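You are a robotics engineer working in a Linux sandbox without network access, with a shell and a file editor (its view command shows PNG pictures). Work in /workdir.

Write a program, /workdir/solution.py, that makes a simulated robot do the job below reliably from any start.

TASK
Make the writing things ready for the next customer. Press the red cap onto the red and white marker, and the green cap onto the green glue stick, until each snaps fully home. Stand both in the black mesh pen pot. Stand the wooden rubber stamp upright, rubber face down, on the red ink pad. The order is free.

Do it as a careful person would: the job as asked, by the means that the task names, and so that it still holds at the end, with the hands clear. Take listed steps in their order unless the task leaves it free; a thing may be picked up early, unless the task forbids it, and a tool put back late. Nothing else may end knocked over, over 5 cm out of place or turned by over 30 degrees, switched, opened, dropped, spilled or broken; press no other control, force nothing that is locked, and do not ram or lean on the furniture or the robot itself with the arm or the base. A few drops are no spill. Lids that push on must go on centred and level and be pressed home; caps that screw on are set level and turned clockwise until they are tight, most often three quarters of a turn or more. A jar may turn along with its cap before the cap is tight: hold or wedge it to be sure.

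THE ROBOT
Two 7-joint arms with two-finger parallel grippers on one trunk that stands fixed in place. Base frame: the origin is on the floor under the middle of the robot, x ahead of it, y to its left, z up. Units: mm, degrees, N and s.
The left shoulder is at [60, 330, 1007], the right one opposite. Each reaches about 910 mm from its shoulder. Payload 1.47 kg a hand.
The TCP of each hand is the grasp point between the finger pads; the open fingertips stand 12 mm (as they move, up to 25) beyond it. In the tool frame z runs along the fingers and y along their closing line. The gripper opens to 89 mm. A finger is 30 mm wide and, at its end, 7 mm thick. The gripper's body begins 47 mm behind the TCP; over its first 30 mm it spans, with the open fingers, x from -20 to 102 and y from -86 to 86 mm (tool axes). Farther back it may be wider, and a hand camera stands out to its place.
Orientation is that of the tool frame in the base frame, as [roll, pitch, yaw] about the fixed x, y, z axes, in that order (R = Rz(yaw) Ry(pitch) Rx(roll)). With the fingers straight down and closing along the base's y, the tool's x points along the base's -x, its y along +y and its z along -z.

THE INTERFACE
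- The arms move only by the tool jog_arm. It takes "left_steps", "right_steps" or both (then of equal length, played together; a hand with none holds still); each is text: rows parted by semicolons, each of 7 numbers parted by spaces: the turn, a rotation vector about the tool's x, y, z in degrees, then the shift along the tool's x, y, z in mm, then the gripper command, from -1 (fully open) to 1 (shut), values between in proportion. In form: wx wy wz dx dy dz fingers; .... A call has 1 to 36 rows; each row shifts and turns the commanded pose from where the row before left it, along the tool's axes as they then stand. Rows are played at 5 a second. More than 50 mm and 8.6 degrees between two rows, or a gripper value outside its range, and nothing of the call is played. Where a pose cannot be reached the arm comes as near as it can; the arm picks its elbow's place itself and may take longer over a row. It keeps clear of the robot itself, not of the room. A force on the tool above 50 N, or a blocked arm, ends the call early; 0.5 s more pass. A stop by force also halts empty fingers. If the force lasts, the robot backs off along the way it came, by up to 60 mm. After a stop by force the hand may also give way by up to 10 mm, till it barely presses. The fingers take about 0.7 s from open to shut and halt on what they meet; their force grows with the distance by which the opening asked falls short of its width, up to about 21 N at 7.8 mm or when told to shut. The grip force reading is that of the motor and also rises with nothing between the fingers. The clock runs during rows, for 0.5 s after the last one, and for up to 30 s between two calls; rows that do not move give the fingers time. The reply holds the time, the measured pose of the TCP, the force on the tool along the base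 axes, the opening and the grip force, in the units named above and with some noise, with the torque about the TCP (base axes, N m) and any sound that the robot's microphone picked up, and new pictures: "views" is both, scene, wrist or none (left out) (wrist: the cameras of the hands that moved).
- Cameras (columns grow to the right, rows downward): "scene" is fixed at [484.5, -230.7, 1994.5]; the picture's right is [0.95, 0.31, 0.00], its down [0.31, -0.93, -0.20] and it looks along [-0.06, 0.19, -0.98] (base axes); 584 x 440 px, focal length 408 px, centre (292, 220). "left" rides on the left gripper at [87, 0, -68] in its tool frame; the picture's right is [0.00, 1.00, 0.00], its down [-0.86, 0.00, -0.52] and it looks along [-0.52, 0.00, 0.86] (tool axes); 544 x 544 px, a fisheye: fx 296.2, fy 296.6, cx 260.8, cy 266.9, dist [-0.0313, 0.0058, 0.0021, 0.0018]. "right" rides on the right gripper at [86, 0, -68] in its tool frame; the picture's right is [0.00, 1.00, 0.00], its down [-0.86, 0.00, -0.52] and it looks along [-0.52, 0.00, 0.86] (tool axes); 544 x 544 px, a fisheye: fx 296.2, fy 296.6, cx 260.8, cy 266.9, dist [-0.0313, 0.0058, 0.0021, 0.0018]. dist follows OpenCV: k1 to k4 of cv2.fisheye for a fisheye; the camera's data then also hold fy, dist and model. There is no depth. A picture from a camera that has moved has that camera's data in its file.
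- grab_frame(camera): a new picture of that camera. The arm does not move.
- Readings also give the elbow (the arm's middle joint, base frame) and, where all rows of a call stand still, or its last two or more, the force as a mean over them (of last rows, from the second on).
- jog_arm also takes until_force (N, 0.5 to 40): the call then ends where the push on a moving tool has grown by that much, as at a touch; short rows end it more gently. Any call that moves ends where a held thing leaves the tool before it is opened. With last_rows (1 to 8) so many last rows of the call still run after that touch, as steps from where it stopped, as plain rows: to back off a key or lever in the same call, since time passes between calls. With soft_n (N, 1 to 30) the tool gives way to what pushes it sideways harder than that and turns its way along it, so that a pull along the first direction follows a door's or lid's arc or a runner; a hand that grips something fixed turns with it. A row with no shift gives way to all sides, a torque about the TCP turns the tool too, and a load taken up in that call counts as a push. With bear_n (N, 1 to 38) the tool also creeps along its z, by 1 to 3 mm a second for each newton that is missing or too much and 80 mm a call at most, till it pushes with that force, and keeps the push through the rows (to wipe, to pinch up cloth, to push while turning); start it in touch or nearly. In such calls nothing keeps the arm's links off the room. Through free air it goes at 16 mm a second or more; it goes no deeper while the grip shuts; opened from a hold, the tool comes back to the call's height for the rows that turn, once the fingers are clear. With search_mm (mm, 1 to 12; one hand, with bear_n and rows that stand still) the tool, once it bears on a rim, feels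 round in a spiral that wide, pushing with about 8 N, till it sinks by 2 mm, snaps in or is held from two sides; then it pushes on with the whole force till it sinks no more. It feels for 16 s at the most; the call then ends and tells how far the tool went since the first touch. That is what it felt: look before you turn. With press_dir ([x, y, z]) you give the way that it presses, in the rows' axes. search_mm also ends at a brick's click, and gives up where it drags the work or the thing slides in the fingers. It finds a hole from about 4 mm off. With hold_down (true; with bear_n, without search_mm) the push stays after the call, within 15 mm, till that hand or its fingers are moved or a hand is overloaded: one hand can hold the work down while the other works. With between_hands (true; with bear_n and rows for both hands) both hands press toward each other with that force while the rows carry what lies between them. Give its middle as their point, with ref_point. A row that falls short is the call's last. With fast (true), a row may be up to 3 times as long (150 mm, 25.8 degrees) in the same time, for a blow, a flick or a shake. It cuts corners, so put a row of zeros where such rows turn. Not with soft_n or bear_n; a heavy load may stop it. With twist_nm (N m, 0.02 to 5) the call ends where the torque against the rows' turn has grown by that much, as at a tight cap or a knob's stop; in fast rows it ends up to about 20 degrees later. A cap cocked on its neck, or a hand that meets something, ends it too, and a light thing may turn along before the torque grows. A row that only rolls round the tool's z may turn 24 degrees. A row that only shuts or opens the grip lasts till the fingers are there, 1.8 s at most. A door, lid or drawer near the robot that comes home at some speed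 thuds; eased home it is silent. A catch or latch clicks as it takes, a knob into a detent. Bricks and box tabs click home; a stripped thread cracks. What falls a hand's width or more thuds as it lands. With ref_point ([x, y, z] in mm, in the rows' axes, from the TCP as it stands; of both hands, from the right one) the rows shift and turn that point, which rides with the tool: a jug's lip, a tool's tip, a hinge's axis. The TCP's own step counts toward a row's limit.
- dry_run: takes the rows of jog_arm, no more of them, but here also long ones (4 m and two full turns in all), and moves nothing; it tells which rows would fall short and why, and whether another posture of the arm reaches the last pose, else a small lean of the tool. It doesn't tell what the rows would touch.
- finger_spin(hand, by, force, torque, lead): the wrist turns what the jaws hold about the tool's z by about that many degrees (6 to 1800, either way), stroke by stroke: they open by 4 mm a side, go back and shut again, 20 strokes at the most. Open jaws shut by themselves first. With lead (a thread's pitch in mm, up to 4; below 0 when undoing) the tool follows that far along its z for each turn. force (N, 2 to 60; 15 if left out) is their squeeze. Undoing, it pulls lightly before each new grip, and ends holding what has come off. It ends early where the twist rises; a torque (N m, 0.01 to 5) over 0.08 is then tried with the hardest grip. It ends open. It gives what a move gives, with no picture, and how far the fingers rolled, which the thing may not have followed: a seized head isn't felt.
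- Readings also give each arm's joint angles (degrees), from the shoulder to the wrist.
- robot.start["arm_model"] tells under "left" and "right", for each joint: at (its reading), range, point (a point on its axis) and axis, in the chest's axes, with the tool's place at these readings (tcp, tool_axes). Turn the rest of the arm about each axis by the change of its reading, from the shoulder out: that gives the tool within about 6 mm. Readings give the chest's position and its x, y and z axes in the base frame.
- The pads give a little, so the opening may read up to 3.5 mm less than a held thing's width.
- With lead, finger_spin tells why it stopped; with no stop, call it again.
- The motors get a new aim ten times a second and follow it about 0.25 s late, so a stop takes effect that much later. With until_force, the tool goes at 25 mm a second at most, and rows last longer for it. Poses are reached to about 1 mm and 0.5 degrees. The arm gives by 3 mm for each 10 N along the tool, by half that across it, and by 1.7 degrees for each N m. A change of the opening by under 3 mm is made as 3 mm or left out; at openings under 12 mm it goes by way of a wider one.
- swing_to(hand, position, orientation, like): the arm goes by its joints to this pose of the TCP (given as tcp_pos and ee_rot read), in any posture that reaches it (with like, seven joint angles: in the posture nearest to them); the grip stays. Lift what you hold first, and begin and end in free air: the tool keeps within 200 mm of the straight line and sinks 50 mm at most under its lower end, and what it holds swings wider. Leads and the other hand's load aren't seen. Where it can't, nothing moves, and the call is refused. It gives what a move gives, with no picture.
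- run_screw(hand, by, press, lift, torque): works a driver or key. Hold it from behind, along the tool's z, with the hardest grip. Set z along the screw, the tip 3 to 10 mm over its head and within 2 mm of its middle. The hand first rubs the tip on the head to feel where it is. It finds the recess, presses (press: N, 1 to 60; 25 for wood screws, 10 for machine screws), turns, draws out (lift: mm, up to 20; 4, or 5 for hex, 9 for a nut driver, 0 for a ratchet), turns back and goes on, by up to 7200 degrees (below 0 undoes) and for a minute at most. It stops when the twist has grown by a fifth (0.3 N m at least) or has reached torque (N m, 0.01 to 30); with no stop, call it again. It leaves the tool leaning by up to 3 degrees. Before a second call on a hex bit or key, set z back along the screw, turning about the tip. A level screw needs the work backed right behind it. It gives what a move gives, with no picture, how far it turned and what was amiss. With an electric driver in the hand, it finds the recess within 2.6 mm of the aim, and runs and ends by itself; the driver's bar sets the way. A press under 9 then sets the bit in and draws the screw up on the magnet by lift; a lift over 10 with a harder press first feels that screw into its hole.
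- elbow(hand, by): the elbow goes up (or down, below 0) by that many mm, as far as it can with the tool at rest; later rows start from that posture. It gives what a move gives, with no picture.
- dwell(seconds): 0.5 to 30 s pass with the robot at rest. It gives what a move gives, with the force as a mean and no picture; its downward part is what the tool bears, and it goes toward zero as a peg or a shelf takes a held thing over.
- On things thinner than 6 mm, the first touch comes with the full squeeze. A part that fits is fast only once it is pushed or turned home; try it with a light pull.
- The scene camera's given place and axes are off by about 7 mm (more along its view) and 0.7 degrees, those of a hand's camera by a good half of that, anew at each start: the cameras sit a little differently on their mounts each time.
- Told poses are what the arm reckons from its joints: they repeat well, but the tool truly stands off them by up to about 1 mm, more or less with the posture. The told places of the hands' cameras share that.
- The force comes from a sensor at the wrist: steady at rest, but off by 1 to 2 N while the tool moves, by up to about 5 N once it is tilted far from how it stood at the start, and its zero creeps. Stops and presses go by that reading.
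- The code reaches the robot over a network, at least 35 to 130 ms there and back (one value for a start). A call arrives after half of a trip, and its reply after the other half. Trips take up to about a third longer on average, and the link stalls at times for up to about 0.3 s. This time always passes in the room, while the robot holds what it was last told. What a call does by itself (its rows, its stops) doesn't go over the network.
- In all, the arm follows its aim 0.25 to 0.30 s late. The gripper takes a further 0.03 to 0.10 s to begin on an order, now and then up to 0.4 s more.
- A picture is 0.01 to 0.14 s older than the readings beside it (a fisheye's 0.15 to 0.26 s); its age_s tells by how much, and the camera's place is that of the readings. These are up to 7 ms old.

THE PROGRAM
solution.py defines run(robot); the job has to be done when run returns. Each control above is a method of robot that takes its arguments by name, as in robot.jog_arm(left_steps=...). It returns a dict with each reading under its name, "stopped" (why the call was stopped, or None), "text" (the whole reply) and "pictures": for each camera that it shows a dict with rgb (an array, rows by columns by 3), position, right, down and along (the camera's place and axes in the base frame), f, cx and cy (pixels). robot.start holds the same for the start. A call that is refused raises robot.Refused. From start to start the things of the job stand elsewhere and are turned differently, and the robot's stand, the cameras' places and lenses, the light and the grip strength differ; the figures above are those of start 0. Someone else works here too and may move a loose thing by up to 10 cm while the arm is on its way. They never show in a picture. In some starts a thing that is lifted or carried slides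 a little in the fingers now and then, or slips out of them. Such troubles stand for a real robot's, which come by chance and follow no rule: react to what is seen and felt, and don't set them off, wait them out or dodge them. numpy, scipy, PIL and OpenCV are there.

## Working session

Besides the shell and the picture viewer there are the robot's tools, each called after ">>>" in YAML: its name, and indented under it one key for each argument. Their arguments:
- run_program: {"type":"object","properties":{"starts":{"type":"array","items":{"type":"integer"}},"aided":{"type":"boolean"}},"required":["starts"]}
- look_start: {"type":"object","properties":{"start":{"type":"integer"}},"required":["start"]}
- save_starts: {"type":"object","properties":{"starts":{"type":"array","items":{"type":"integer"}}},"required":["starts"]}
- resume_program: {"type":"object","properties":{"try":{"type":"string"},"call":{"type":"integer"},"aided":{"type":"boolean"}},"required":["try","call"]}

Start 0 reads:
time_s: 0.0
left_tcp_pos: [388.6, 50.6, 1296.8]
left_ee_rot: [-179.9, 0.0, -179.9]
left_contact_force: [0.0, 0.0, 0.0]
left_ft_torque: [0.0, 0.0, 0.0]
left_grip_width: 88.7
left_finger_force: 0.1
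left_joint angles: [35.7, 15.3, 7.7, 37.8, -2.5, 126.9, -138.3]
left_elbow: [159.8, 250.0, 1276.0]
right_tcp_pos: [276.2, -161.6, 1301.7]
right_ee_rot: [-180.0, 0.0, -179.8]
right_contact_force: [0.0, 0.0, 0.0]
right_ft_torque: [0.0, 0.0, 0.0]
right_grip_width: 88.7
right_finger_force: 0.0
right_joint angles: [51.8, -20.2, -8.2, 77.6, -3.3, 122.4, -137.9]
right_elbow: [33.2, -376.0, 1299.9]
chest position: [0.0, -0.0, 1007.0]
chest axes: [[1.0, -0.0002, 0.0], [0.0002, 1.0, 0.0], [0.0, 0.0, 1.0]]
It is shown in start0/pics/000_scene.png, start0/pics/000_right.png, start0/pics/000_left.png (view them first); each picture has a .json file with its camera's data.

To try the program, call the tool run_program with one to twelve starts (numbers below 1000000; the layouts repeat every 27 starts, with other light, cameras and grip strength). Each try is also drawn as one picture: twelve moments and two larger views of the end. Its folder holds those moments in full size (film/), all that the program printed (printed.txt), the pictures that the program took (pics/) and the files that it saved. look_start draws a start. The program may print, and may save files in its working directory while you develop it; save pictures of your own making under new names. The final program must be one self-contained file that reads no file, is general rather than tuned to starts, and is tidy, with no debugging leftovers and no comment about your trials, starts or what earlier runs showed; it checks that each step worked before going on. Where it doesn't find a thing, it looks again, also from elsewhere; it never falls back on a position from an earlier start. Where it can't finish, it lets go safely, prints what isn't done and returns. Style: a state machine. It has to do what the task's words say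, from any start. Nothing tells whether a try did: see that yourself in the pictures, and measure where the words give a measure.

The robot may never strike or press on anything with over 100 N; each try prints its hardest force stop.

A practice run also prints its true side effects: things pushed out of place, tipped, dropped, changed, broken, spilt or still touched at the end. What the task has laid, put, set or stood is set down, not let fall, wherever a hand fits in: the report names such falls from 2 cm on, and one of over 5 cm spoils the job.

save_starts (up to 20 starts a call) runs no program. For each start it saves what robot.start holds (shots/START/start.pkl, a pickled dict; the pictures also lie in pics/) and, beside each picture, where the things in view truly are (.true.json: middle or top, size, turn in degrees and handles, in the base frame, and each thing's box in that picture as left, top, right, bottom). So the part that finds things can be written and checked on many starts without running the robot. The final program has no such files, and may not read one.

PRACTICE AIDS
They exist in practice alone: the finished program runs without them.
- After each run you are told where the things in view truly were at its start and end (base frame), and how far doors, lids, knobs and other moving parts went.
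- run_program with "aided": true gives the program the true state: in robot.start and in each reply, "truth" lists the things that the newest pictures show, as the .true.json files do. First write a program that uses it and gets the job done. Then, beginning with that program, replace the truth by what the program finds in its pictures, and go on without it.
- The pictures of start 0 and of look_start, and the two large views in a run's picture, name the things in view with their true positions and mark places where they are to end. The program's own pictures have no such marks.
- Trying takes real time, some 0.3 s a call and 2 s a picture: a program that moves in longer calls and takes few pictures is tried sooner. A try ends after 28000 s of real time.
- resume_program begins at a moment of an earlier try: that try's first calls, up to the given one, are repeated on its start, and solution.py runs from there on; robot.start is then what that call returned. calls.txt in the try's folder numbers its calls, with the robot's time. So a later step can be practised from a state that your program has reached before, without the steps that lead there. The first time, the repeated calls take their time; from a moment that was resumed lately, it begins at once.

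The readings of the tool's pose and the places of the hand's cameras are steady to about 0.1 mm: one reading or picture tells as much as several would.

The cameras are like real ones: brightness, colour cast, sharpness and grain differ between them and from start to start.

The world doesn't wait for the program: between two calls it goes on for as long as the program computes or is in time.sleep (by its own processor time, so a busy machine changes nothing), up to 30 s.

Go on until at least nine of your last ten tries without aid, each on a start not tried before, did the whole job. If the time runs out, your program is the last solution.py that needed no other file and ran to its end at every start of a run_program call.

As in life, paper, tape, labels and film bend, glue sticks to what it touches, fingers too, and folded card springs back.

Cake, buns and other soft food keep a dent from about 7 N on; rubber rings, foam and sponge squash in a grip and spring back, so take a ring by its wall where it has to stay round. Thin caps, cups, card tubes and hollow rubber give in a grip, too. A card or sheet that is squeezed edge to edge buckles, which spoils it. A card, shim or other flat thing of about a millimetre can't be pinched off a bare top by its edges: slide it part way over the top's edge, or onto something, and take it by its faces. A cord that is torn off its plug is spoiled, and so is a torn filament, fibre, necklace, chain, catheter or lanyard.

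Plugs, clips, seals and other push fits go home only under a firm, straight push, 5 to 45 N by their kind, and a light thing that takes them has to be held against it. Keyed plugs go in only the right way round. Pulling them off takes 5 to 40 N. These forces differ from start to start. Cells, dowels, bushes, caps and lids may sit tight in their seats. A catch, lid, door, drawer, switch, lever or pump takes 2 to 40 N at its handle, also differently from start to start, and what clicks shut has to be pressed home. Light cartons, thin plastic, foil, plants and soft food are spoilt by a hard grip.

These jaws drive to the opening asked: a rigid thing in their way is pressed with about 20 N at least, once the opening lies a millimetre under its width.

```bash
cd /workdir; ls -laR . | head -50; cat start0/pics/*.json; nproc; free -g; python3 -c "import cv2, scipy, numpy; print(cv2.__version__, scipy.__version__, numpy.__version__)"; pip list 2>/dev/null
```

```text
.:
total 16
drwxr-xr-x  4 agent agent 4096 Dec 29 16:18 .
drwxr-xr-x 22 root  root  4096 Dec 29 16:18 ..
drwxr-xr-x  2 agent agent 4096 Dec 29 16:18 pics
drwxr-xr-x  3 agent agent 4096 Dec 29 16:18 start0

./pics:
total 8
drwxr-xr-x 2 agent agent 4096 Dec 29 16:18 .
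drwxr-xr-x 4 agent agent 4096 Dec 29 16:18 ..

./start0:
total 12
drwxr-xr-x 3 agent agent 4096 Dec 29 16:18 .
drwxr-xr-x 4 agent agent 4096 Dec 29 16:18 ..
drwxr-xr-x 2 agent agent 4096 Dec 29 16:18 pics

./start0/pics:
total 1156
drwxr-xr-x 2 agent agent   4096 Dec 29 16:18 .
drwxr-xr-x 3 agent agent   4096 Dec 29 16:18 ..
-rw-r--r-- 1 agent agent    265 Jan  1  1970 000_left.json
-rw-r--r-- 1 agent agent 405653 Jan  1  1970 000_left.png
-rw-r--r-- 1 agent agent    270 Jan  1  1970 000_right.json
-rw-r--r-- 1 agent agent 339436 Jan  1  1970 000_right.png
-rw-r--r-- 1 agent agent    196 Jan  1  1970 000_scene.json
-rw-r--r-- 1 agent agent 412617 Jan  1  1970 000_scene.png
{"position": [302.3, 50.8, 1365.5], "right": [-0.0011, 1.0, 0.0], "down": [0.8563, 0.0009, 0.5164], "along": [0.5164, 0.0006, -0.8563], "f": 296.2, "cx": 260.8, "cy": 266.9, "fy": 296.6, "dist": [-0.0313, 0.0058, 0.0021, 0.0018], "model": "fisheye", "age_s": 0.218}{"position": [189.0, -161.6, 1369.6], "right": [-0.0034, 1.0, 0.0004], "down": [0.8569, 0.0026, 0.5155], "along": [0.5154, 0.0021, -0.8569], "f": 296.2, "cx": 260.8, "cy": 266.9, "fy": 296.6, "dist": [-0.0313, 0.0058, 0.0021, 0.0018], "model": "fisheye", "age_s": 0.206}{"position": [484.5, -230.7, 1994.5], "right": [0.9497, 0.3132, 0.0], "down": [0.3068, -0.9301, -0.2018], "along": [-0.0632, 0.1916, -0.9794], "f": 407.9, "cx": 292.0, "cy": 220.0, "age_s": 0.028}2
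               total        used        free      shared  buff/cache   available
Mem:               3           0           3           0           0           3
Swap:              0           0           0
4.12.0 1.16.1 2.3.5
```

View /workdir/start0/pics/000_scene.png

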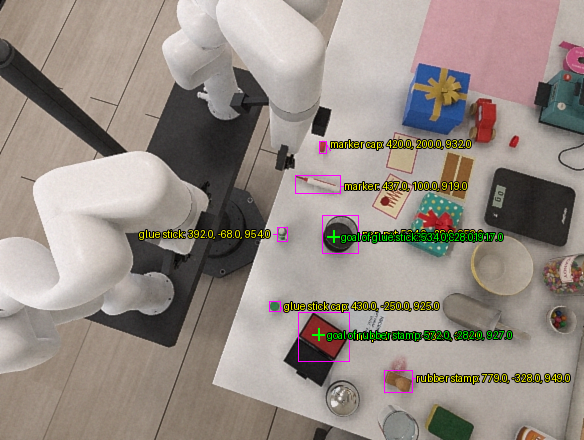

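View /workdir/start0/pics/000_right.png

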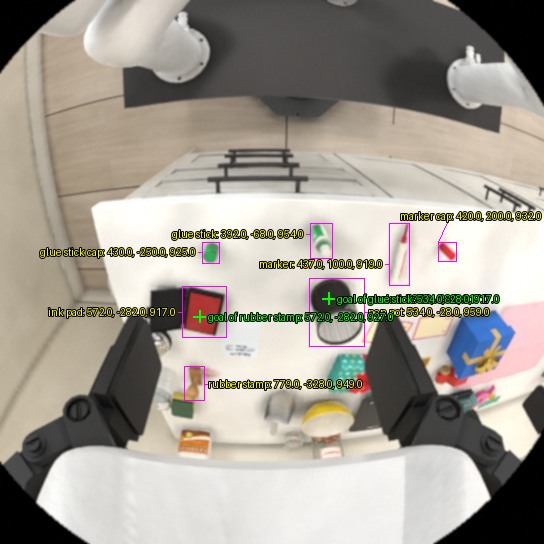

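View /workdir/start0/pics/000_left.png

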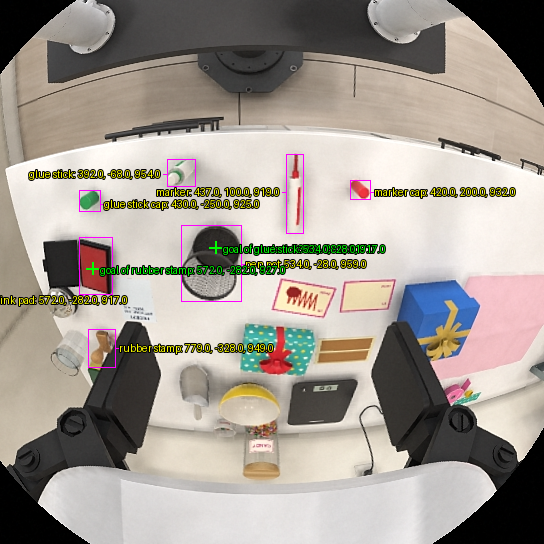

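>>> save_starts:
  starts: [0,1,2,3,4,5,6,7,8,9,10,11,12,13,14,15,16,17,18,19]

```text
shots/0: start.pkl, pics/000_scene.true.json, pics/000_right.true.json, pics/000_left.true.json
shots/1: start.pkl, pics/000_scene.true.json, pics/000_right.true.json, pics/000_left.true.json
shots/2: start.pkl, pics/000_scene.true.json, pics/000_right.true.json, pics/000_left.true.json
shots/3: start.pkl, pics/000_scene.true.json, pics/000_right.true.json, pics/000_left.true.json
shots/4: start.pkl, pics/000_scene.true.json, pics/000_right.true.json, pics/000_left.true.json
shots/5: start.pkl, pics/000_scene.true.json, pics/000_right.true.json, pics/000_left.true.json
shots/6: start.pkl, pics/000_scene.true.json, pics/000_right.true.json, pics/000_left.true.json
shots/7: start.pkl, pics/000_scene.true.json, pics/000_right.true.json, pics/000_left.true.json
shots/8: start.pkl, pics/000_scene.true.json, pics/000_right.true.json, pics/000_left.true.json
shots/9: start.pkl, pics/000_scene.true.json, pics/000_right.true.json, pics/000_left.true.json
shots/10: start.pkl, pics/000_scene.true.json, pics/000_right.true.json, pics/000_left.true.json
shots/11: start.pkl, pics/000_scene.true.json, pics/000_right.true.json, pics/000_left.true.json
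shots/12: start.pkl, pics/000_scene.true.json, pics/000_right.true.json, pics/000_left.true.json
shots/13: start.pkl, pics/000_scene.true.json, pics/000_right.true.json, pics/000_left.true.json
shots/14: start.pkl, pics/000_scene.true.json, pics/000_right.true.json, pics/000_left.true.json
shots/15: start.pkl, pics/000_scene.true.json, pics/000_right.true.json, pics/000_left.true.json
shots/16: start.pkl, pics/000_scene.true.json, pics/000_right.true.json, pics/000_left.true.json
shots/17: start.pkl, pics/000_scene.true.json, pics/000_right.true.json, pics/000_left.true.json
shots/18: start.pkl, pics/000_scene.true.json, pics/000_right.true.json, pics/000_left.true.json
shots/19: start.pkl, pics/000_scene.true.json, pics/000_right.true.json, pics/000_left.true.json
```

>>> save_starts:
  starts: [20,21,22,23,24,25,26,27,28,29,30,31,32,33,34,35,36,37,38,39]

```text
shots/20: start.pkl, pics/000_scene.true.json, pics/000_right.true.json, pics/000_left.true.json
shots/21: start.pkl, pics/000_scene.true.json, pics/000_right.true.json, pics/000_left.true.json
shots/22: start.pkl, pics/000_scene.true.json, pics/000_right.true.json, pics/000_left.true.json
shots/23: start.pkl, pics/000_scene.true.json, pics/000_right.true.json, pics/000_left.true.json
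shots/24: start.pkl, pics/000_scene.true.json, pics/000_right.true.json, pics/000_left.true.json
shots/25: start.pkl, pics/000_scene.true.json, pics/000_right.true.json, pics/000_left.true.json
shots/26: start.pkl, pics/000_scene.true.json, pics/000_right.true.json, pics/000_left.true.json
shots/27: start.pkl, pics/000_scene.true.json, pics/000_right.true.json, pics/000_left.true.json
shots/28: start.pkl, pics/000_scene.true.json, pics/000_right.true.json, pics/000_left.true.json
shots/29: start.pkl, pics/000_scene.true.json, pics/000_right.true.json, pics/000_left.true.json
shots/30: start.pkl, pics/000_scene.true.json, pics/000_right.true.json, pics/000_left.true.json
shots/31: start.pkl, pics/000_scene.true.json, pics/000_right.true.json, pics/000_left.true.json
shots/32: start.pkl, pics/000_scene.true.json, pics/000_right.true.json, pics/000_left.true.json
shots/33: start.pkl, pics/000_scene.true.json, pics/000_right.true.json, pics/000_left.true.json
shots/34: start.pkl, pics/000_scene.true.json, pics/000_right.true.json, pics/000_left.true.json
shots/35: start.pkl, pics/000_scene.true.json, pics/000_right.true.json, pics/000_left.true.json
shots/36: start.pkl, pics/000_scene.true.json, pics/000_right.true.json, pics/000_left.true.json
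shots/37: start.pkl, pics/000_scene.true.json, pics/000_right.true.json, pics/000_left.true.json
shots/38: start.pkl, pics/000_scene.true.json, pics/000_right.true.json, pics/000_left.true.json
shots/39: start.pkl, pics/000_scene.true.json, pics/000_right.true.json, pics/000_left.true.json
```

```bash
cd /workdir; ls -R shots/0; cat shots/0/pics/000_scene.true.json; echo; python3 -c "
import pickle, pprint
s=pickle.load(open('shots/0/start.pkl','rb'))
for k,v in s.items():
    if k=='pictures':
        for c,p in v.items(): print(c,{a:(b if a!='rgb' else b.shape) for a,b in p.items()})
    else: print(k, repr(v))
"
```

```text
shots/0:
pics
start.pkl

shots/0/pics:
000_left.json
000_left.png
000_left.true.json
000_right.json
000_right.png
000_right.true.json
000_scene.json
000_scene.png
000_scene.true.json
{"time_s": 0.0, "things": [{"name": "marker", "centre": [437.0, 100.0, 919.0], "size": [18.0, 18.0, 127.0], "yaw": -90.0, "tilt": 90, "foot_top_z": [909.0, 929.0], "box": [295, 175, 340, 193]}, {"name": "pen pot", "centre": [534.0, -28.0, 959.0], "size": [80.0, 80.0, 98.0], "yaw": 27.0, "tilt": 0, "foot_top_z": [910.0, 1008.0], "box": [322, 215, 358, 253]}, {"name": "glue stick", "centre": [392.0, -68.0, 954.0], "size": [25.0, 25.0, 89.0], "yaw": -23.0, "tilt": 0, "foot_top_z": [910.0, 999.0], "box": [277, 227, 287, 241]}, {"name": "rubber stamp", "centre": [779.0, -328.0, 949.0], "size": [62.0, 32.0, 78.0], "yaw": 176.0, "tilt": 0, "foot_top_z": [910.0, 988.0], "handles": [[779.0, -328.0, 971.0]], "box": [384, 370, 412, 392]}, {"name": "ink pad", "centre": [572.0, -282.0, 917.0], "size": [110.0, 72.0, 14.0], "yaw": 165.0, "tilt": 0, "foot_top_z": [910.0, 924.0], "box": [298, 312, 349, 361]}, {"name": "marker cap", "centre": [420.0, 200.0, 932.0], "size": [18.0, 18.0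, 45.0], "yaw": -90.0, "tilt": 0, "foot_top_z": [910.0, 955.0], "box": [319, 141, 326, 153]}, {"name": "glue stick cap", "centre": [430.0, -250.0, 925.0], "size": [25.0, 25.0, 31.0], "yaw": -90.0, "tilt": 0, "foot_top_z": [910.0, 941.0], "box": [269, 301, 280, 311]}]}
stopped None
text 'time_s: 0.0\nleft_tcp_pos: [388.6, 50.6, 1296.8]\nleft_ee_rot: [-179.9, 0.0, -179.9]\nleft_contact_force: [0.0, 0.0, 0.0]\nleft_ft_torque: [0.0, 0.0, 0.0]\nleft_grip_width: 88.7\nleft_finger_force: 0.1\nleft_joint angles: [35.7, 15.3, 7.7, 37.8, -2.5, 126.9, -138.3]\nleft_elbow: [159.8, 250.0, 1276.0]\nright_tcp_pos: [276.2, -161.6, 1301.7]\nright_ee_rot: [-180.0, 0.0, -179.8]\nright_contact_force: [0.0, 0.0, 0.0]\nright_ft_torque: [0.0, 0.0, 0.0]\nright_grip_width: 88.7\nright_finger_force: 0.0\nright_joint angles: [51.8, -20.2, -8.2, 77.6, -3.3, 122.4, -137.9]\nright_elbow: [33.2, -376.0, 1299.9]\nchest position: [0.0, -0.0, 1007.0]\nchest axes: [[1.0, -0.0002, 0.0], [0.0002, 1.0, 0.0], [0.0, 0.0, 1.0]]'
time_s 0.0
left_tcp_pos [388.6, 50.6, 1296.8]
left_ee_rot [-179.9, 0.0, -179.9]
left_contact_force [0.0, 0.0, 0.0]
left_ft_torque [0.0, 0.0, 0.0]
left_grip_width 88.7
left_finger_force 0.1
left_joint angles [35.7, 15.3, 7.7, 37.8, -2.5, 126.9, -138.3]
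left_elbow [159.8, 250.0, 1276.0]
right_tcp_pos [276.2, -161.6, 1301.7]
right_ee_rot [-180.0, 0.0, -179.8]
right_contact_force [0.0, 0.0, 0.0]
right_ft_torque [0.0, 0.0, 0.0]
right_grip_width 88.7
right_finger_force 0.0
right_joint angles [51.8, -20.2, -8.2, 77.6, -3.3, 122.4, -137.9]
right_elbow [33.2, -376.0, 1299.9]
chest position [0.0, -0.0, 1007.0]
chest axes [[1.0, -0.0002, 0.0], [0.0002, 1.0, 0.0], [0.0, 0.0, 1.0]]
scene {'position': array([ 484.5, -230.7, 1994.5]), 'right': array([0.9497, 0.3132, 0.    ]), 'down': array([ 0.3068, -0.9301, -0.2018]), 'along': array([-0.0632,  0.1916, -0.9794]), 'f': 407.9, 'cx': 292.0, 'cy': 220.0, 'age_s': 0.028, 'rgb': (440, 584, 3)}
right {'position': array([ 189. , -161.6, 1369.6]), 'right': array([-3.4e-03,  1.0e+00,  4.0e-04]), 'down': array([0.8569, 0.0026, 0.5155]), 'along': array([ 0.5154,  0.0021, -0.8569]), 'f': 296.2, 'cx': 260.8, 'cy': 266.9, 'fy': 296.6, 'dist': array([-0.0313,  0.0058,  0.0021,  0.0018]), 'model': 'fisheye', 'age_s': 0.206, 'rgb': (544, 544, 3)}
left {'position': array([ 302.3,   50.8, 1365.5]), 'right': array([-0.0011,  1.    ,  0.    ]), 'down': array([0.8563, 0.0009, 0.5164]), 'along': array([ 5.164e-01,  6.000e-04, -8.563e-01]), 'f': 296.2, 'cx': 260.8, 'cy': 266.9, 'fy': 296.6, 'dist': array([-0.0313,  0.0058,  0.0021,  0.0018]), 'model': 'fisheye', 'age_s': 0.218, 'rgb': (544, 544, 3)}
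arm_model {'left': {'at': [35.69, 15.35, 7.74, 37.8, -2.52, 126.92, -138.27], 'range': [[-175.0, 175.0], [-116.0, 118.0], [-175.0, 175.0], [-3.0, 181.0], [-175.0, 175.0], [-95.0, 178.0], [-175.0, 175.0]], 'point': [[60.0, 330.0, 0.0], [60.0, 330.0, 0.0], [123.0, 284.8, 282.5], [159.6, 249.7, 268.8], [331.7, 101.5, 536.6], [331.7, 101.5, 536.6], [388.5, 50.9, 439.6]], 'axis': [[0.0, 0.0, -1.0], [0.5834, 0.8122, 0.0], [-0.215, 0.1544, -0.9643], [0.6835, 0.7291, -0.0356], [-0.5974, 0.5307, -0.6013], [0.6644, 0.7474, -0.0005], [-0.0002, 0.0009, 1.0]], 'slides': [False, False, False, False, False, False, False], 'tcp': [388.6, 50.8, 289.8], 'tool_axes': [[-1.0, -0.0017, -0.0002], [-0.0017, 1.0, -0.0009], [0.0002, -0.0009, -1.0]]}, 'right': {'at': [51.79, -20.21, -8.24, 77.64, -3.34, 122.38, -137.95], 'range': [[-175.0, 175.0], [-116.0, 118.0], [-175.0, 175.0], [-3.0, 181.0], [-175.0, 175.0], [-95.0, 178.0], [-175.0, 175.0]], 'point': [[60.0, -330.0, 0.0], [60.0, -330.0, 0.0], [-2.6, -409.5, 275.0], [33.5, -375.9, 292.9], [220.1, -212.4, 541.5], [220.1, -212.4, 541.5], [276.2, -161.4, 444.4]], 'axis': [[0.0, 0.0, 1.0], [-0.7858, 0.6185, 0.0], [-0.2137, -0.2714, 0.9384], [-0.6945, 0.7178, 0.0495], [0.6253, 0.5682, 0.5349], [-0.6726, 0.74, 0.0003], [-0.0008, -0.0004, -1.0]], 'slides': [False, False, False, False, False, False, False], 'tcp': [276.1, -161.4, 294.6], 'tool_axes': [[-1.0, -0.0038, 0.0008], [-0.0038, 1.0, -0.0004], [-0.0008, -0.0004, -1.0]]}}
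```

```bash
cd /workdir; cat > dev_list.py <<'E'
import json,pickle
for s in range(40):
    th={}
    seen={}
    for c in ['scene','left','right']:
        for t in json.load(open(f'shots/{s}/pics/000_{c}.true.json'))['things']:
            th[t['name']]=t; seen.setdefault(t['name'],[]).append(c[0])
    st=pickle.load(open(f'shots/{s}/start.pkl','rb'))
    print(s, st['left_tcp_pos'], st['right_tcp_pos'], st['chest position'], st['pictures']['scene']['position'])
    for n in sorted(th):
        t=th[n]; print('    ',n.ljust(15),t['centre'],t['size'],t['yaw'],t['tilt'],t['foot_top_z'],t.get('handles',''),''.join(seen[n]))
E
python3 dev_list.py | head -230
```

```text
0 [388.6, 50.6, 1296.8] [276.2, -161.6, 1301.7] [0.0, -0.0, 1007.0] [ 484.5 -230.7 1994.5]
     glue stick      [392.0, -68.0, 954.0] [25.0, 25.0, 89.0] -23.0 0 [910.0, 999.0]  slr
     glue stick cap  [430.0, -250.0, 925.0] [25.0, 25.0, 31.0] -90.0 0 [910.0, 941.0]  slr
     ink pad         [572.0, -282.0, 917.0] [110.0, 72.0, 14.0] 165.0 0 [910.0, 924.0]  slr
     marker          [437.0, 100.0, 919.0] [18.0, 18.0, 127.0] -90.0 90 [909.0, 929.0]  slr
     marker cap      [420.0, 200.0, 932.0] [18.0, 18.0, 45.0] -90.0 0 [910.0, 955.0]  slr
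     pen pot         [534.0, -28.0, 959.0] [80.0, 80.0, 98.0] 27.0 0 [910.0, 1008.0]  slr
     rubber stamp    [779.0, -328.0, 949.0] [62.0, 32.0, 78.0] 176.0 0 [910.0, 988.0] [[779.0, -328.0, 971.0]] slr
1 [312.6, 70.8, 1263.0] [341.3, -190.5, 1236.1] [0.0, 0.0, 1007.0] [ 804.8  -23.4 1958.1]
     glue stick      [572.0, -255.0, 954.0] [25.0, 25.0, 89.0] 0.0 0 [910.0, 999.0]  slr
     glue stick cap  [480.0, -250.0, 925.0] [25.0, 25.0, 31.0] -90.0 0 [910.0, 941.0]  slr
     ink pad         [767.0, -82.0, 917.0] [110.0, 72.0, 14.0] 92.0 0 [910.0, 924.0]  slr
     marker          [487.0, 100.0, 919.0] [18.0, 18.0, 127.0] -90.0 90 [909.0, 929.0]  slr
     marker cap      [470.0, 200.0, 932.0] [18.0, 18.0, 45.0] -90.0 0 [910.0, 955.0]  slr
     pen pot         [596.0, -46.0, 959.0] [80.0, 80.0, 98.0] -99.0 0 [910.0, 1008.0]  slr
     rubber stamp    [895.0, -261.0, 949.0] [62.0, 32.0, 78.0] -129.0 0 [910.0, 988.0] [[895.0, -261.0, 971.0]] slr
2 [305.8, 94.6, 1276.2] [362.4, -147.6, 1199.1] [-0.1, -0.1, 1006.9] [ 895.6   56.4 1972.5]Traceback (most recent call last):
  File "/workdir/dev_list.py", line 11, in <module>
    t=th[n]; print('    ',n.ljust(15),t['centre'],t['size'],t['yaw'],t['tilt'],t['foot_top_z'],t.get('handles',''),''.join(seen[n]))
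                                                  ~^^^^^^^^
KeyError: 'size'
```

```bash
cd /workdir; mkdir -p v; python3 -c "
import cv2, numpy as np
for k in range(3):
    ims=[cv2.imread(f'shots/{s}/pics/000_scene.png') for s in range(9*k,9*k+9)]
    for i,im in enumerate(ims): cv2.putText(im,str(9*k+i),(5,25),0,1,(0,0,255),2)
    cv2.imwrite(f'v/scene{k}.png',np.vstack([np.hstack(ims[3*r:3*r+3]) for r in range(3)]))
"
```

```text
(no output)
```

```bash
cd /workdir; cat shots/2/pics/000_scene.true.json; echo; cat > dev_list.py <<'E'
import json,pickle
for s in range(29):
    th={}
    seen={}
    for c in ['scene','left','right']:
        for t in json.load(open(f'shots/{s}/pics/000_{c}.true.json'))['things']:
            if 'size' in t or t['name'] not in th: th[t['name']]=t
            seen.setdefault(t['name'],[]).append(c[0])
    st=pickle.load(open(f'shots/{s}/start.pkl','rb'))
    print(s, st['left_tcp_pos'], st['right_tcp_pos'], st['pictures']['scene']['position'])
    for n in sorted(th):
        t=th[n]
        if 'size' in t: print('  ',n.ljust(15),*[int(x) for x in t['centre']],'|',*[int(x) for x in t['size']],'|',t['yaw'],t['tilt'],''.join(seen[n]))
        else: print('   ',t)
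E
python3 dev_list.py
```

```text
{"time_s": 0.0, "things": [{"name": "marker", "centre": [698.0, 222.0, 919.0], "size": [18.0, 18.0, 127.0], "yaw": -135.0, "tilt": 90, "foot_top_z": [909.0, 929.0], "box": [367, 338, 424, 372]}, {"name": "pen pot", "centre": [588.0, 78.0, 959.0], "size": [80.0, 80.0, 98.0], "yaw": -177.0, "tilt": 0, "foot_top_z": [910.0, 1008.0], "box": [323, 249, 368, 301]}, {"name": "glue stick", "centre": [475.0, -106.0, 954.0], "size": [25.0, 25.0, 89.0], "yaw": -167.0, "tilt": 0, "foot_top_z": [910.0, 999.0], "box": [272, 192, 284, 216]}, {"name": "rubber stamp", "centre": [793.0, -409.0, 949.0], "size": [62.0, 32.0, 78.0], "yaw": 139.0, "tilt": 0, "foot_top_z": [910.0, 988.0], "handles": [[793.0, -409.0, 971.0]], "box": [73, 286, 108, 313]}, {"name": "ink pad", "centre": [710.0, -62.0, 917.0], "size": [110.0, 72.0, 14.0], "yaw": -11.0, "tilt": 0, "foot_top_z": [910.0, 924.0], "box": [233, 284, 289, 347]}, {"name": "bell plunger", "centre": [495.0, -297.0, 966.0], "handles": [[495.0, -297.0, 970.0]], "moves": "slides", "axis": [0.0, 0.0, -1.0], "now": -0.0, "shut_open": [0.0, 4.0]}, {"name": "glue stick cap", "centre": [445.0, -21.0, 925.0], "size": [25.0, 25.0, 31.0], "yaw": -135.0, "tilt": 0, "foot_top_z": [910.0, 941.0], "box": [312, 200, 324, 216]}, {"name": "desk bell", "centre": [495.0, -297.0, 933.0], "size": [84.0, 84.0, 46.0], "yaw": -135.0, "tilt": 0, "foot_top_z": [910.0, 956.0], "box": [178, 176, 215, 211]}, {"name": "receipt card", "centre": [633.0, -152.0, 910.0], "size": [80.0, 110.0, 0.0], "yaw": -139.0, "tilt": 0, "foot_top_z": [910.0, 910.0], "box": [204, 243, 265, 295]}, {"name": "tumbler", "centre": [580.0, -396.0, 956.0], "size": [80.0, 78.0, 92.0], "yaw": -135.0, "tilt": 0, "foot_top_z": [910.0, 1002.0], "box": [110, 180, 157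, 229]}]}
0 [388.6, 50.6, 1296.8] [276.2, -161.6, 1301.7] [ 484.5 -230.7 1994.5]
   glue stick      392 -68 954 | 25 25 89 | -23.0 0 slr
   glue stick cap  430 -250 925 | 25 25 31 | -90.0 0 slr
   ink pad         572 -282 917 | 110 72 14 | 165.0 0 slr
   marker          437 100 919 | 18 18 127 | -90.0 90 slr
   marker cap      420 200 932 | 18 18 45 | -90.0 0 slr
   pen pot         534 -28 959 | 80 80 98 | 27.0 0 slr
   rubber stamp    779 -328 949 | 62 32 78 | 176.0 0 slr
1 [312.6, 70.8, 1263.0] [341.3, -190.5, 1236.1] [ 804.8  -23.4 1958.1]
   glue stick      572 -255 954 | 25 25 89 | 0.0 0 slr
   glue stick cap  480 -250 925 | 25 25 31 | -90.0 0 slr
   ink pad         767 -82 917 | 110 72 14 | 92.0 0 slr
   marker          487 100 919 | 18 18 127 | -90.0 90 slr
   marker cap      470 200 932 | 18 18 45 | -90.0 0 slr
   pen pot         596 -46 959 | 80 80 98 | -99.0 0 slr
   rubber stamp    895 -261 949 | 62 32 78 | -129.0 0 slr
2 [305.8, 94.6, 1276.2] [362.4, -147.6, 1199.1] [ 895.6   56.4 1972.5]
    {'name': 'bell plunger', 'centre': [495.0, -297.0, 966.0], 'handles': [[495.0, -297.0, 970.0]], 'moves': 'slides', 'axis': [0.0, 0.0, -1.0], 'now': -0.0, 'shut_open': [0.0, 4.0]}
   desk bell       495 -297 933 | 84 84 46 | -135.0 0 slr
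   glue stick      475 -106 954 | 25 25 89 | -167.0 0 slr
   glue stick cap  445 -21 925 | 25 25 31 | -135.0 0 slr
   ink pad         710 -62 917 | 110 72 14 | -11.0 0 slr
   marker          698 222 919 | 18 18 127 | -135.0 90 slr
   pen pot         588 78 959 | 80 80 98 | -177.0 0 slr
   receipt card    633 -152 910 | 80 110 0 | -139.0 0 slr
   rubber stamp    793 -409 949 | 62 32 78 | 139.0 0 slr
   tumbler         580 -396 956 | 80 78 92 | -135.0 0 slr
3 [355.7, 163.7, 1226.4] [331.3, -208.3, 1263.0] [ 566.8 -191.2 1869.1]
   gift card       640 310 910 | 110 75 0 | -88.0 0 slr
   glue stick      532 -113 954 | 25 25 89 | -160.0 0 slr
   glue stick cap  430 -200 925 | 25 25 31 | -90.0 0 slr
   ink pad         578 41 917 | 110 72 14 | -5.0 0 slr
    {'name': 'ink pad lid', 'centre': [585.0, 113.0, 936.0], 'handles': [[588.0, 147.0, 955.0]], 'moves': 'turns', 'axis': [-1.0, 0.09, 0.0], 'pivot': [581.0, 78.0, 921.0], 'now': 150.0, 'shut_open': [0.0, 150.0], 'box': [353, 232, 409, 286]}
   marker          437 150 919 | 18 18 127 | -90.0 90 slr
   marker cap      420 250 932 | 18 18 45 | -90.0 0 slr
   pen pot         525 -227 959 | 80 80 98 | 111.0 0 slr
   rubber stamp    550 -49 949 | 62 32 78 | 149.0 0 slr
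   scribbled gift card 645 180 910 | 110 75 0 | -102.0 0 slr
4 [314.6, 60.6, 1227.3] [316.8, -229.2, 1259.6] [ 614.4  121.2 2017.9]
   glue stick      427 -281 954 | 25 25 89 | -106.0 0 slr
   glue stick cap  430 -200 925 | 25 25 31 | -90.0 0 slr
   ink pad         571 -20 917 | 110 72 14 | -81.0 0 slr
    {'name': 'ink pad lid', 'centre': [642.0, -9.0, 936.0], 'handles': [[676.0, -4.0, 955.0]], 'moves': 'turns', 'axis': [-0.15, 0.99, 0.0], 'pivot': [608.0, -15.0, 921.0], 'now': 150.0, 'shut_open': [0.0, 150.0], 'box': [212, 310, 271, 363]}
   marker          437 150 919 | 18 18 127 | -90.0 90 slr
   marker cap      420 250 932 | 18 18 45 | -90.0 0 slr
   pen pot         389 17 959 | 80 80 98 | 150.0 0 slr
   rubber stamp    917 -190 949 | 62 32 78 | 37.0 0 slr
5 [295.5, 125.2, 1285.9] [343.5, -187.6, 1239.1] [ 756.4  -28.1 1988.4]
   glue stick      477 -224 954 | 25 25 89 | -138.0 0 slr
   glue stick cap  430 -150 925 | 25 25 31 | -90.0 0 slr
   ink pad         565 -189 917 | 110 72 14 | 3.0 0 slr
    {'name': 'ink pad lid', 'centre': [561.0, -117.0, 936.0], 'handles': [[559.0, -83.0, 955.0]], 'moves': 'turns', 'axis': [-1.0, -0.05, 0.0], 'pivot': [563.0, -152.0, 921.0], 'now': 150.0, 'shut_open': [0.0, 150.0], 'box': [241, 234, 271, 279]}
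   marker          437 200 919 | 18 18 127 | -90.0 90 slr
   marker cap      420 300 932 | 18 18 45 | -90.0 0 slr
   pen pot         546 81 959 | 80 80 98 | -138.0 0 slr
   rubber stamp    870 -194 949 | 62 32 78 | -155.0 0 slr
6 [371.5, 124.1, 1222.4] [296.2, -122.0, 1267.9] [ 646.9   -5.5 2277.3]
   glue stick      550 -238 954 | 25 25 89 | 25.0 0 slr
   glue stick cap  430 -150 925 | 25 25 31 | -90.0 0 slr
   ink pad         679 -7 917 | 110 72 14 | 78.0 0 slr
    {'name': 'ink pad lid', 'centre': [608.0, 8.0, 936.0], 'handles': [[575.0, 14.0, 955.0]], 'moves': 'turns', 'axis': [-0.2, -0.98, 0.0], 'pivot': [643.0, 0.0, 921.0], 'now': 150.0, 'shut_open': [0.0, 150.0], 'box': [271, 318, 322, 353]}
   marker          437 200 919 | 18 18 127 | -90.0 90 slr
   marker cap      420 300 932 | 18 18 45 | -90.0 0 slr
   pen pot         387 49 959 | 80 80 98 | -34.0 0 slr
   rubber stamp    570 -77 949 | 62 32 78 | 106.0 0 slr
   scribbled gift card 645 230 910 | 110 75 0 | -102.0 0 slr
7 [343.1, 188.2, 1247.8] [306.7, -91.7, 1248.7] [ 871.6  -66.9 1903.7]
    {'name': 'bell plunger', 'centre': [495.0, -297.0, 966.0], 'handles': [[495.0, -297.0, 970.0]], 'moves': 'slides', 'axis': [0.0, 0.0, -1.0], 'now': -0.0, 'shut_open': [0.0, 4.0], 'box': [96, 279, 102, 285]}
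   desk bell       495 -297 933 | 84 84 46 | -135.0 0 slr
   glue stick      702 46 954 | 25 25 89 | -153.0 0 slr
   glue stick cap  445 -21 925 | 25 25 31 | -135.0 0 slr
   ink pad         645 -27 917 | 110 72 14 | -85.0 0 slr
   marker          698 222 919 | 18 18 127 | -135.0 90 slr
   pen pot         525 -93 959 | 80 80 98 | 136.0 0 slr
   rubber stamp    723 -262 949 | 62 32 78 | 90.0 0 slr
8 [291.6, 133.4, 1271.0] [374.0, -115.4, 1238.3] [ 543.5  199.8 1923.7]
    {'name': 'bell plunger', 'centre': [660.0, -310.0, 966.0], 'handles': [[660.0, -310.0, 970.0]], 'moves': 'slides', 'axis': [0.0, 0.0, -1.0], 'now': -0.0, 'shut_open': [0.0, 4.0], 'box': [54, 240, 61, 246]}
   glue stick      554 -32 954 | 25 25 89 | 2.0 0 slr
   glue stick cap  430 -150 925 | 25 25 31 | -90.0 0 slr
   ink pad         670 -20 917 | 110 72 14 | -8.0 0 slr
   marker          437 200 919 | 18 18 127 | -90.0 90 slr
   marker cap      420 300 932 | 18 18 45 | -90.0 0 slr
   pen pot         401 -65 959 | 80 80 98 | 118.0 0 slr
   receipt card    655 -110 910 | 80 110 0 | -94.0 0 slr
   rubber stamp    777 33 949 | 62 32 78 | -116.0 0 slr
9 [304.5, 99.6, 1283.0] [280.9, -154.2, 1287.8] [ 582.8   25.6 1983.2]
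    {'name': 'bell plunger', 'centre': [495.0, -368.0, 966.0], 'handles': [[495.0, -368.0, 970.0]], 'moves': 'slides', 'axis': [0.0, 0.0, -1.0], 'now': -0.0, 'shut_open': [0.0, 4.0]}
   glue stick      535 -190 954 | 25 25 89 | 64.0 0 slr
   glue stick cap  445 -92 925 | 25 25 31 | -135.0 0 slr
   ink pad         730 -71 917 | 110 72 14 | 13.0 0 slr
   marker          698 151 919 | 18 18 127 | -135.0 90 slr
   pen pot         583 62 959 | 80 80 98 | -50.0 0 slr
   rubber stamp    795 -392 949 | 62 32 78 | -154.0 0 slr
10 [338.4, 196.9, 1252.6] [297.7, -117.1, 1277.8] [ 737.  -105.1 1853. ]
   glue stick      429 70 954 | 25 25 89 | 82.0 0 slr
   glue stick cap  480 -200 925 | 25 25 31 | -90.0 0 slr
   ink pad         667 48 917 | 110 72 14 | 94.0 0 slr
    {'name': 'ink pad lid', 'centre': [595.0, 43.0, 936.0], 'handles': [[561.0, 41.0, 955.0]], 'moves': 'turns', 'axis': [0.06, -1.0, 0.0], 'pivot': [630.0, 46.0, 921.0], 'now': 150.0, 'shut_open': [0.0, 150.0], 'box': [304, 265, 361, 313]}
   marker          487 150 919 | 18 18 127 | -90.0 90 slr
   marker cap      470 250 932 | 18 18 45 | -90.0 0 slr
   pen pot         533 -36 959 | 80 80 98 | -77.0 0 slr
   rubber stamp    781 0 949 | 62 32 78 | -79.0 0 slr
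11 [381.1, 90.5, 1199.1] [313.9, -233.5, 1274.7] [ 603.9 -139.1 1999.6]
   gift card       640 260 910 | 110 75 0 | -88.0 0 slr
   glue stick      549 -367 954 | 25 25 89 | -137.0 0 slr
   glue stick cap  430 -250 925 | 25 25 31 | -90.0 0 slr
   ink pad         582 -75 917 | 110 72 14 | 175.0 0 slr
    {'name': 'ink pad lid', 'centre': [576.0, -147.0, 936.0], 'handles': [[573.0, -181.0, 955.0]], 'moves': 'turns', 'axis': [1.0, -0.08, 0.0], 'pivot': [579.0, -112.0, 921.0], 'now': 150.0, 'shut_open': [0.0, 150.0], 'box': [268, 253, 299, 300]}
   marker          437 100 919 | 18 18 127 | -90.0 90 slr
   marker cap      420 200 932 | 18 18 45 | -90.0 0 slr
   pen pot         379 16 959 | 80 80 98 | -18.0 0 slr
   rubber stamp    798 -256 949 | 62 32 78 | 145.0 0 slr
   scribbled gift card 645 130 910 | 110 75 0 | -102.0 0 slr
12 [309.4, 85.8, 1274.0] [365.3, -140.7, 1234.3] [ 484.1  180.4 1937.4]
   glue stick      419 -189 954 | 25 25 89 | -57.0 0 slr
   glue stick cap  480 -150 925 | 25 25 31 | -90.0 0 slr
   ink pad         681 7 917 | 110 72 14 | -119.0 0 slr
   marker          487 200 919 | 18 18 127 | -90.0 90 slr
   marker cap      470 300 932 | 18 18 45 | -90.0 0 slr
   pen pot         540 108 959 | 80 80 98 | 108.0 0 slr
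   rubber stamp    711 -218 949 | 62 32 78 | 64.0 0 slr
13 [385.7, 68.8, 1198.9] [266.4, -177.5, 1300.9] [ 820.6   -5.4 2012.9]
   glue stick      447 -293 954 | 25 25 89 | -94.0 0 slr
   glue stick cap  430 -200 925 | 25 25 31 | -90.0 0 slr
   ink pad         638 -9 917 | 110 72 14 | -171.0 0 slr
    {'name': 'ink pad lid', 'centre': [649.0, -81.0, 936.0], 'handles': [[654.0, -114.0, 955.0]], 'moves': 'turns', 'axis': [0.99, 0.15, 0.0], 'pivot': [644.0, -46.0, 921.0], 'now': 150.0, 'shut_open': [0.0, 150.0], 'box': [253, 241, 284, 285]}
   marker          437 150 919 | 18 18 127 | -90.0 90 slr
   marker cap      420 250 932 | 18 18 45 | -90.0 0 slr
   pen pot         411 -36 959 | 80 80 98 | -97.0 0 slr
   rubber stamp    919 -211 949 | 62 32 78 | -44.0 0 slr
   scribbled gift card 645 180 910 | 110 75 0 | -102.0 0 slr
14 [305.4, 96.9, 1258.3] [281.1, -154.0, 1321.1] [ 771.1  166.2 2308.4]
   glue stick      519 -334 954 | 25 25 89 | -28.0 0 slr
   glue stick cap  380 -200 925 | 25 25 31 | -90.0 0 slr
   ink pad         600 -21 917 | 110 72 14 | 26.0 0 slr
    {'name': 'ink pad lid', 'centre': [569.0, 44.0, 936.0], 'handles': [[554.0, 75.0, 955.0]], 'moves': 'turns', 'axis': [-0.9, -0.43, 0.0], 'pivot': [584.0, 12.0, 921.0], 'now': 150.0, 'shut_open': [0.0, 150.0], 'box': [258, 303, 290, 355]}
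   marker          387 150 919 | 18 18 127 | -90.0 90 slr
   marker cap      370 250 932 | 18 18 45 | -90.0 0 slr
   pen pot         410 -72 959 | 80 80 98 | 66.0 0 slr
   rubber stamp    720 -168 949 | 62 32 78 | 37.0 0 slr
15 [378.4, 101.2, 1199.0] [320.6, -225.9, 1219.9] [ 665.4   60.8 1911.7]
   gift card       640 260 910 | 110 75 0 | -88.0 0 slr
   glue stick      452 -343 954 | 25 25 89 | 144.0 0 slr
   glue stick cap  430 -250 925 | 25 25 31 | -90.0 0 slr
   ink pad         656 -117 917 | 110 72 14 | 166.0 0 slr
    {'name': 'ink pad lid', 'centre': [639.0, -187.0, 936.0], 'handles': [[630.0, -221.0, 955.0]], 'moves': 'turns', 'axis': [0.97, -0.24, 0.0], 'pivot': [647.0, -153.0, 921.0], 'now': 150.0, 'shut_open': [0.0, 150.0], 'box': [148, 278, 218, 349]}
   marker          437 100 919 | 18 18 127 | -90.0 90 slr
   marker cap      420 200 932 | 18 18 45 | -90.0 0 slr
   pen pot         546 12 959 | 80 80 98 | -47.0 0 slr
   rubber stamp    688 -28 949 | 62 32 78 | 178.0 0 slr
   scribbled gift card 645 130 910 | 110 75 0 | -102.0 0 slr
16 [512.1, 54.2, 1199.3] [311.9, -237.5, 1238.7] [ 427.7 -138.8 1963.5]
   box lid         675 410 1005 | 139 139 49 | -86.0 0 slr
   gift card       640 260 910 | 110 75 0 | -88.0 0 slr
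   glue stick      456 -399 954 | 25 25 89 | 150.0 0 slr
   glue stick cap  430 -250 925 | 25 25 31 | -90.0 0 slr
   ink pad         548 -181 917 | 110 72 14 | 88.0 0 slr
    {'name': 'ink pad lid', 'centre': [476.0, -179.0, 936.0], 'handles': [[441.0, -178.0, 955.0]], 'moves': 'turns', 'axis': [-0.03, -1.0, 0.0], 'pivot': [511.0, -180.0, 921.0], 'now': 150.0, 'shut_open': [0.0, 150.0], 'box': [294, 154, 360, 197]}
   marker          437 100 919 | 18 18 127 | -90.0 90 slr
   marker cap      420 200 932 | 18 18 45 | -90.0 0 slr
   packing tape strip 775 240 911 | 120 34 0 | -90.0 0 slr
   pen pot         402 -85 959 | 80 80 98 | -33.0 0 slr
   receipt card    655 -210 910 | 80 110 0 | -94.0 0 slr
   rubber stamp    665 -64 949 | 62 32 78 | 84.0 0 slr
   scribbled gift card 645 130 910 | 110 75 0 | -102.0 0 slr
   tape strip backing card 795 240 911 | 136 84 1 | -90.0 0 slr
   wrapped gift    765 80 940 | 140 100 61 | -98.0 0 slr
17 [361.7, 148.6, 1226.2] [361.6, -150.2, 1261.0] [ 617.2  407.9 2186.2]
   glue stick      351 -88 954 | 25 25 89 | 179.0 0 slr
   glue stick cap  430 -200 925 | 25 25 31 | -90.0 0 slr
   ink pad         531 -138 917 | 110 72 14 | -86.0 0 slr
    {'name': 'ink pad lid', 'centre': [603.0, -133.0, 936.0], 'handles': [[637.0, -131.0, 955.0]], 'moves': 'turns', 'axis': [-0.06, 1.0, 0.0], 'pivot': [568.0, -136.0, 921.0], 'now': 150.0, 'shut_open': [0.0, 150.0], 'box': [167, 217, 216, 265]}
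   marker          437 150 919 | 18 18 127 | -90.0 90 slr
   marker cap      420 250 932 | 18 18 45 | -90.0 0 slr
   pen pot         524 49 959 | 80 80 98 | -17.0 0 slr
   rubber stamp    630 -264 949 | 62 32 78 | -92.0 0 slr
   scribbled gift card 645 180 910 | 110 75 0 | -102.0 0 slr
18 [307.0, 89.8, 1270.1] [269.9, -172.8, 1317.6] [ 570.   112.3 2035.4]
   glue stick      552 -246 954 | 25 25 89 | -70.0 0 slr
   glue stick cap  430 -150 925 | 25 25 31 | -90.0 0 slr
   ink pad         765 -17 917 | 110 72 14 | -103.0 0 slr
   marker          437 200 919 | 18 18 127 | -90.0 90 slr
   marker cap      420 300 932 | 18 18 45 | -90.0 0 slr
   pen pot         400 -6 959 | 80 80 98 | -154.0 0 slr
   rubber stamp    883 -168 949 | 62 32 78 | -39.0 0 slr
19 [304.1, 100.2, 1262.5] [283.1, -148.0, 1298.1] [ 559.   173.5 1981.9]
   glue stick      419 -107 954 | 25 25 89 | -1.0 0 slr
   glue stick cap  480 -200 925 | 25 25 31 | -90.0 0 slr
   ink pad         782 -24 917 | 110 72 14 | -92.0 0 slr
   marker          487 150 919 | 18 18 127 | -90.0 90 slr
   marker cap      470 250 932 | 18 18 45 | -90.0 0 slr
   pen pot         579 34 959 | 80 80 98 | 68.0 0 slr
   rubber stamp    806 -286 949 | 62 32 78 | 179.0 0 slr
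20 [341.0, 192.2, 1198.7] [365.0, -141.8, 1235.5] [ 634.8 -101.3 1945.2]
   gift card       640 310 910 | 110 75 0 | -88.0 0 slr
   glue stick      519 58 954 | 25 25 89 | 35.0 0 slr
   glue stick cap  430 -200 925 | 25 25 31 | -90.0 0 slr
   ink pad         672 -70 917 | 110 72 14 | 7.0 0 slr
    {'name': 'ink pad lid', 'centre': [663.0, 2.0, 936.0], 'handles': [[658.0, 36.0, 955.0]], 'moves': 'turns', 'axis': [-0.99, -0.13, 0.0], 'pivot': [667.0, -33.0, 921.0], 'now': 150.0, 'shut_open': [0.0, 150.0], 'box': [309, 267, 353, 314]}
   marker          437 150 919 | 18 18 127 | -90.0 90 slr
   marker cap      420 250 932 | 18 18 45 | -90.0 0 slr
   pen pot         406 62 959 | 80 80 98 | -146.0 0 slr
   receipt card    655 -160 910 | 80 110 0 | -94.0 0 slr
   rubber stamp    789 -244 949 | 62 32 78 | -42.0 0 slr
   scribbled gift card 645 180 910 | 110 75 0 | -102.0 0 slr
21 [379.2, 97.1, 1198.8] [358.9, -157.1, 1198.9] [ 427.1 -132.7 1929.8]
    {'name': 'bell plunger', 'centre': [660.0, -360.0, 966.0], 'handles': [[660.0, -360.0, 970.0]], 'moves': 'slides', 'axis': [0.0, 0.0, -1.0], 'now': -0.0, 'shut_open': [0.0, 4.0]}
   gift card       640 310 910 | 110 75 0 | -88.0 0 slr
   glue stick      495 -287 954 | 25 25 89 | 30.0 0 slr
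   glue stick cap  430 -200 925 | 25 25 31 | -90.0 0 slr
   ink pad         616 66 917 | 110 72 14 | 97.0 0 slr
    {'name': 'ink pad lid', 'centre': [544.0, 57.0, 936.0], 'handles': [[510.0, 52.0, 954.0]], 'moves': 'turns', 'axis': [0.13, -0.99, 0.0], 'pivot': [579.0, 61.0, 921.0], 'now': 150.0, 'shut_open': [0.0, 150.0], 'box': [343, 191, 373, 242]}
   marker          437 150 919 | 18 18 127 | -90.0 90 slr
   marker cap      420 250 932 | 18 18 45 | -90.0 0 slr
   pen pot         388 -47 959 | 80 80 98 | -49.0 0 slr
   receipt card    655 -160 910 | 80 110 0 | -94.0 0 slr
   rubber stamp    678 -32 949 | 62 32 78 | 156.0 0 slr
   scribbled gift card 645 180 910 | 110 75 0 | -102.0 0 slr
22 [311.7, 73.1, 1232.9] [353.6, -168.8, 1260.3] [ 730.6  190.5 1882.6]
   glue stick      578 -301 954 | 25 25 89 | -121.0 0 slr
   glue stick cap  480 -200 925 | 25 25 31 | -90.0 0 slr
   ink pad         689 -54 917 | 110 72 14 | 9.0 0 slr
   marker          487 150 919 | 18 18 127 | -90.0 90 slr
   marker cap      470 250 932 | 18 18 45 | -90.0 0 slr
   pen pot         579 69 959 | 80 80 98 | 67.0 0 slr
   rubber stamp    614 -214 949 | 62 32 78 | -54.0 0 slr
23 [308.9, 85.8, 1285.1] [263.6, -182.0, 1296.2] [ 563.9   94.5 1989. ]
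   glue stick      535 -271 954 | 25 25 89 | -180.0 0 slr
   glue stick cap  430 -200 925 | 25 25 31 | -90.0 0 slr
   ink pad         773 -133 917 | 110 72 14 | 73.0 0 slr
   marker          437 150 919 | 18 18 127 | -90.0 90 slr
   marker cap      420 250 932 | 18 18 45 | -90.0 0 slr
   pen pot         466 48 959 | 80 80 98 | -99.0 0 slr
   rubber stamp    793 -259 949 | 62 32 78 | -110.0 0 slr
24 [368.9, 130.2, 1237.8] [286.4, -143.3, 1290.7] [ 469.8   80.5 2038.1]
   box lid         625 410 1005 | 139 139 49 | -86.0 0 slr
   gift card       590 260 910 | 110 75 0 | -88.0 0 slr
   glue stick      305 -79 954 | 25 25 89 | 89.0 0 slr
   glue stick cap  380 -250 925 | 25 25 31 | -90.0 0 slr
   ink pad         505 -157 917 | 110 72 14 | -131.0 0 slr
   marker          387 100 919 | 18 18 127 | -90.0 90 slr
   marker cap      370 200 932 | 18 18 45 | -90.0 0 slr
   pen pot         347 22 959 | 80 80 98 | 121.0 0 slr
   rubber stamp    884 -211 949 | 62 32 78 | -5.0 0 slr
   scribbled gift card 595 130 910 | 110 75 0 | -102.0 0 slr
25 [380.7, 90.9, 1199.0] [288.0, -140.0, 1297.6] [ 460.3  180.  1915.9]
   gift card       590 310 910 | 110 75 0 | -88.0 0 slr
   glue stick      394 -241 954 | 25 25 89 | 5.0 0 slr
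   glue stick cap  380 -200 925 | 25 25 31 | -90.0 0 slr
   ink pad         523 -49 917 | 110 72 14 | -179.0 0 slr
    {'name': 'ink pad lid', 'centre': [524.0, -121.0, 936.0], 'handles': [[524.0, -156.0, 955.0]], 'moves': 'turns', 'axis': [1.0, 0.01, 0.0], 'pivot': [523.0, -86.0, 921.0], 'now': 150.0, 'shut_open': [0.0, 150.0], 'box': [117, 256, 192, 326]}
   marker          387 150 919 | 18 18 127 | -90.0 90 slr
   marker cap      370 250 932 | 18 18 45 | -90.0 0 slr
   pen pot         354 -97 959 | 80 80 98 | -18.0 0 slr
   receipt card    605 -160 910 | 80 110 0 | -94.0 0 slr
   rubber stamp    621 19 949 | 62 32 78 | -176.0 0 slr
   scribbled gift card 595 180 910 | 110 75 0 | -102.0 0 slr
   wrapped gift    715 130 940 | 140 100 61 | -98.0 0 slr
26 [298.8, 114.5, 1288.3] [360.1, -154.6, 1251.7] [ 646.3   32.  1980.4]
   glue stick      550 -47 954 | 25 25 89 | 57.0 0 slr
   glue stick cap  480 -200 925 | 25 25 31 | -90.0 0 slr
   ink pad         648 74 917 | 110 72 14 | 175.0 0 slr
   marker          487 150 919 | 18 18 127 | -90.0 90 slr
   marker cap      470 250 932 | 18 18 45 | -90.0 0 slr
   pen pot         584 -202 959 | 80 80 98 | -137.0 0 slr
   rubber stamp    842 -254 949 | 62 32 78 | -66.0 0 slr
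27 [316.1, 50.3, 1235.0] [327.9, -214.3, 1249.4] [ 547.6   36.9 1975.1]
   glue stick      392 -68 954 | 25 25 89 | -23.0 0 slr
   glue stick cap  430 -250 925 | 25 25 31 | -90.0 0 slr
   ink pad         572 -282 917 | 110 72 14 | 165.0 0 slr
    {'name': 'ink pad lid', 'centre': [553.0, -352.0, 936.0], 'handles': [[544.0, -385.0, 955.0]], 'moves': 'turns', 'axis': [0.97, -0.26, 0.0], 'pivot': [562.0, -318.0, 921.0], 'now': 150.0, 'shut_open': [0.0, 150.0], 'box': [147, 135, 214, 187]}
   marker          437 100 919 | 18 18 127 | -90.0 90 slr
   marker cap      420 200 932 | 18 18 45 | -90.0 0 slr
   pen pot         534 -28 959 | 80 80 98 | 27.0 0 slr
   rubber stamp    779 -328 949 | 62 32 78 | 176.0 0 slr
28 [375.8, 107.5, 1198.7] [396.7, -287.9, 1245.4] [ 800.3  -47.9 1954.6]
    {'name': 'bell plunger', 'centre': [710.0, -410.0, 966.0], 'handles': [[710.0, -410.0, 970.0]], 'moves': 'slides', 'axis': [0.0, 0.0, -1.0], 'now': -0.0, 'shut_open': [0.0, 4.0]}
   glue stick      572 -255 954 | 25 25 89 | 0.0 0 slr
   glue stick cap  480 -250 925 | 25 25 31 | -90.0 0 slr
   ink pad         767 -82 917 | 110 72 14 | 92.0 0 slr
   marker          487 100 919 | 18 18 127 | -90.0 90 slr
   marker cap      470 200 932 | 18 18 45 | -90.0 0 slr
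   pen pot         596 -46 959 | 80 80 98 | -99.0 0 slr
   rubber stamp    895 -261 949 | 62 32 78 | -129.0 0 slr
   scribbled gift card 695 130 910 | 110 75 0 | -102.0 0 slr
```

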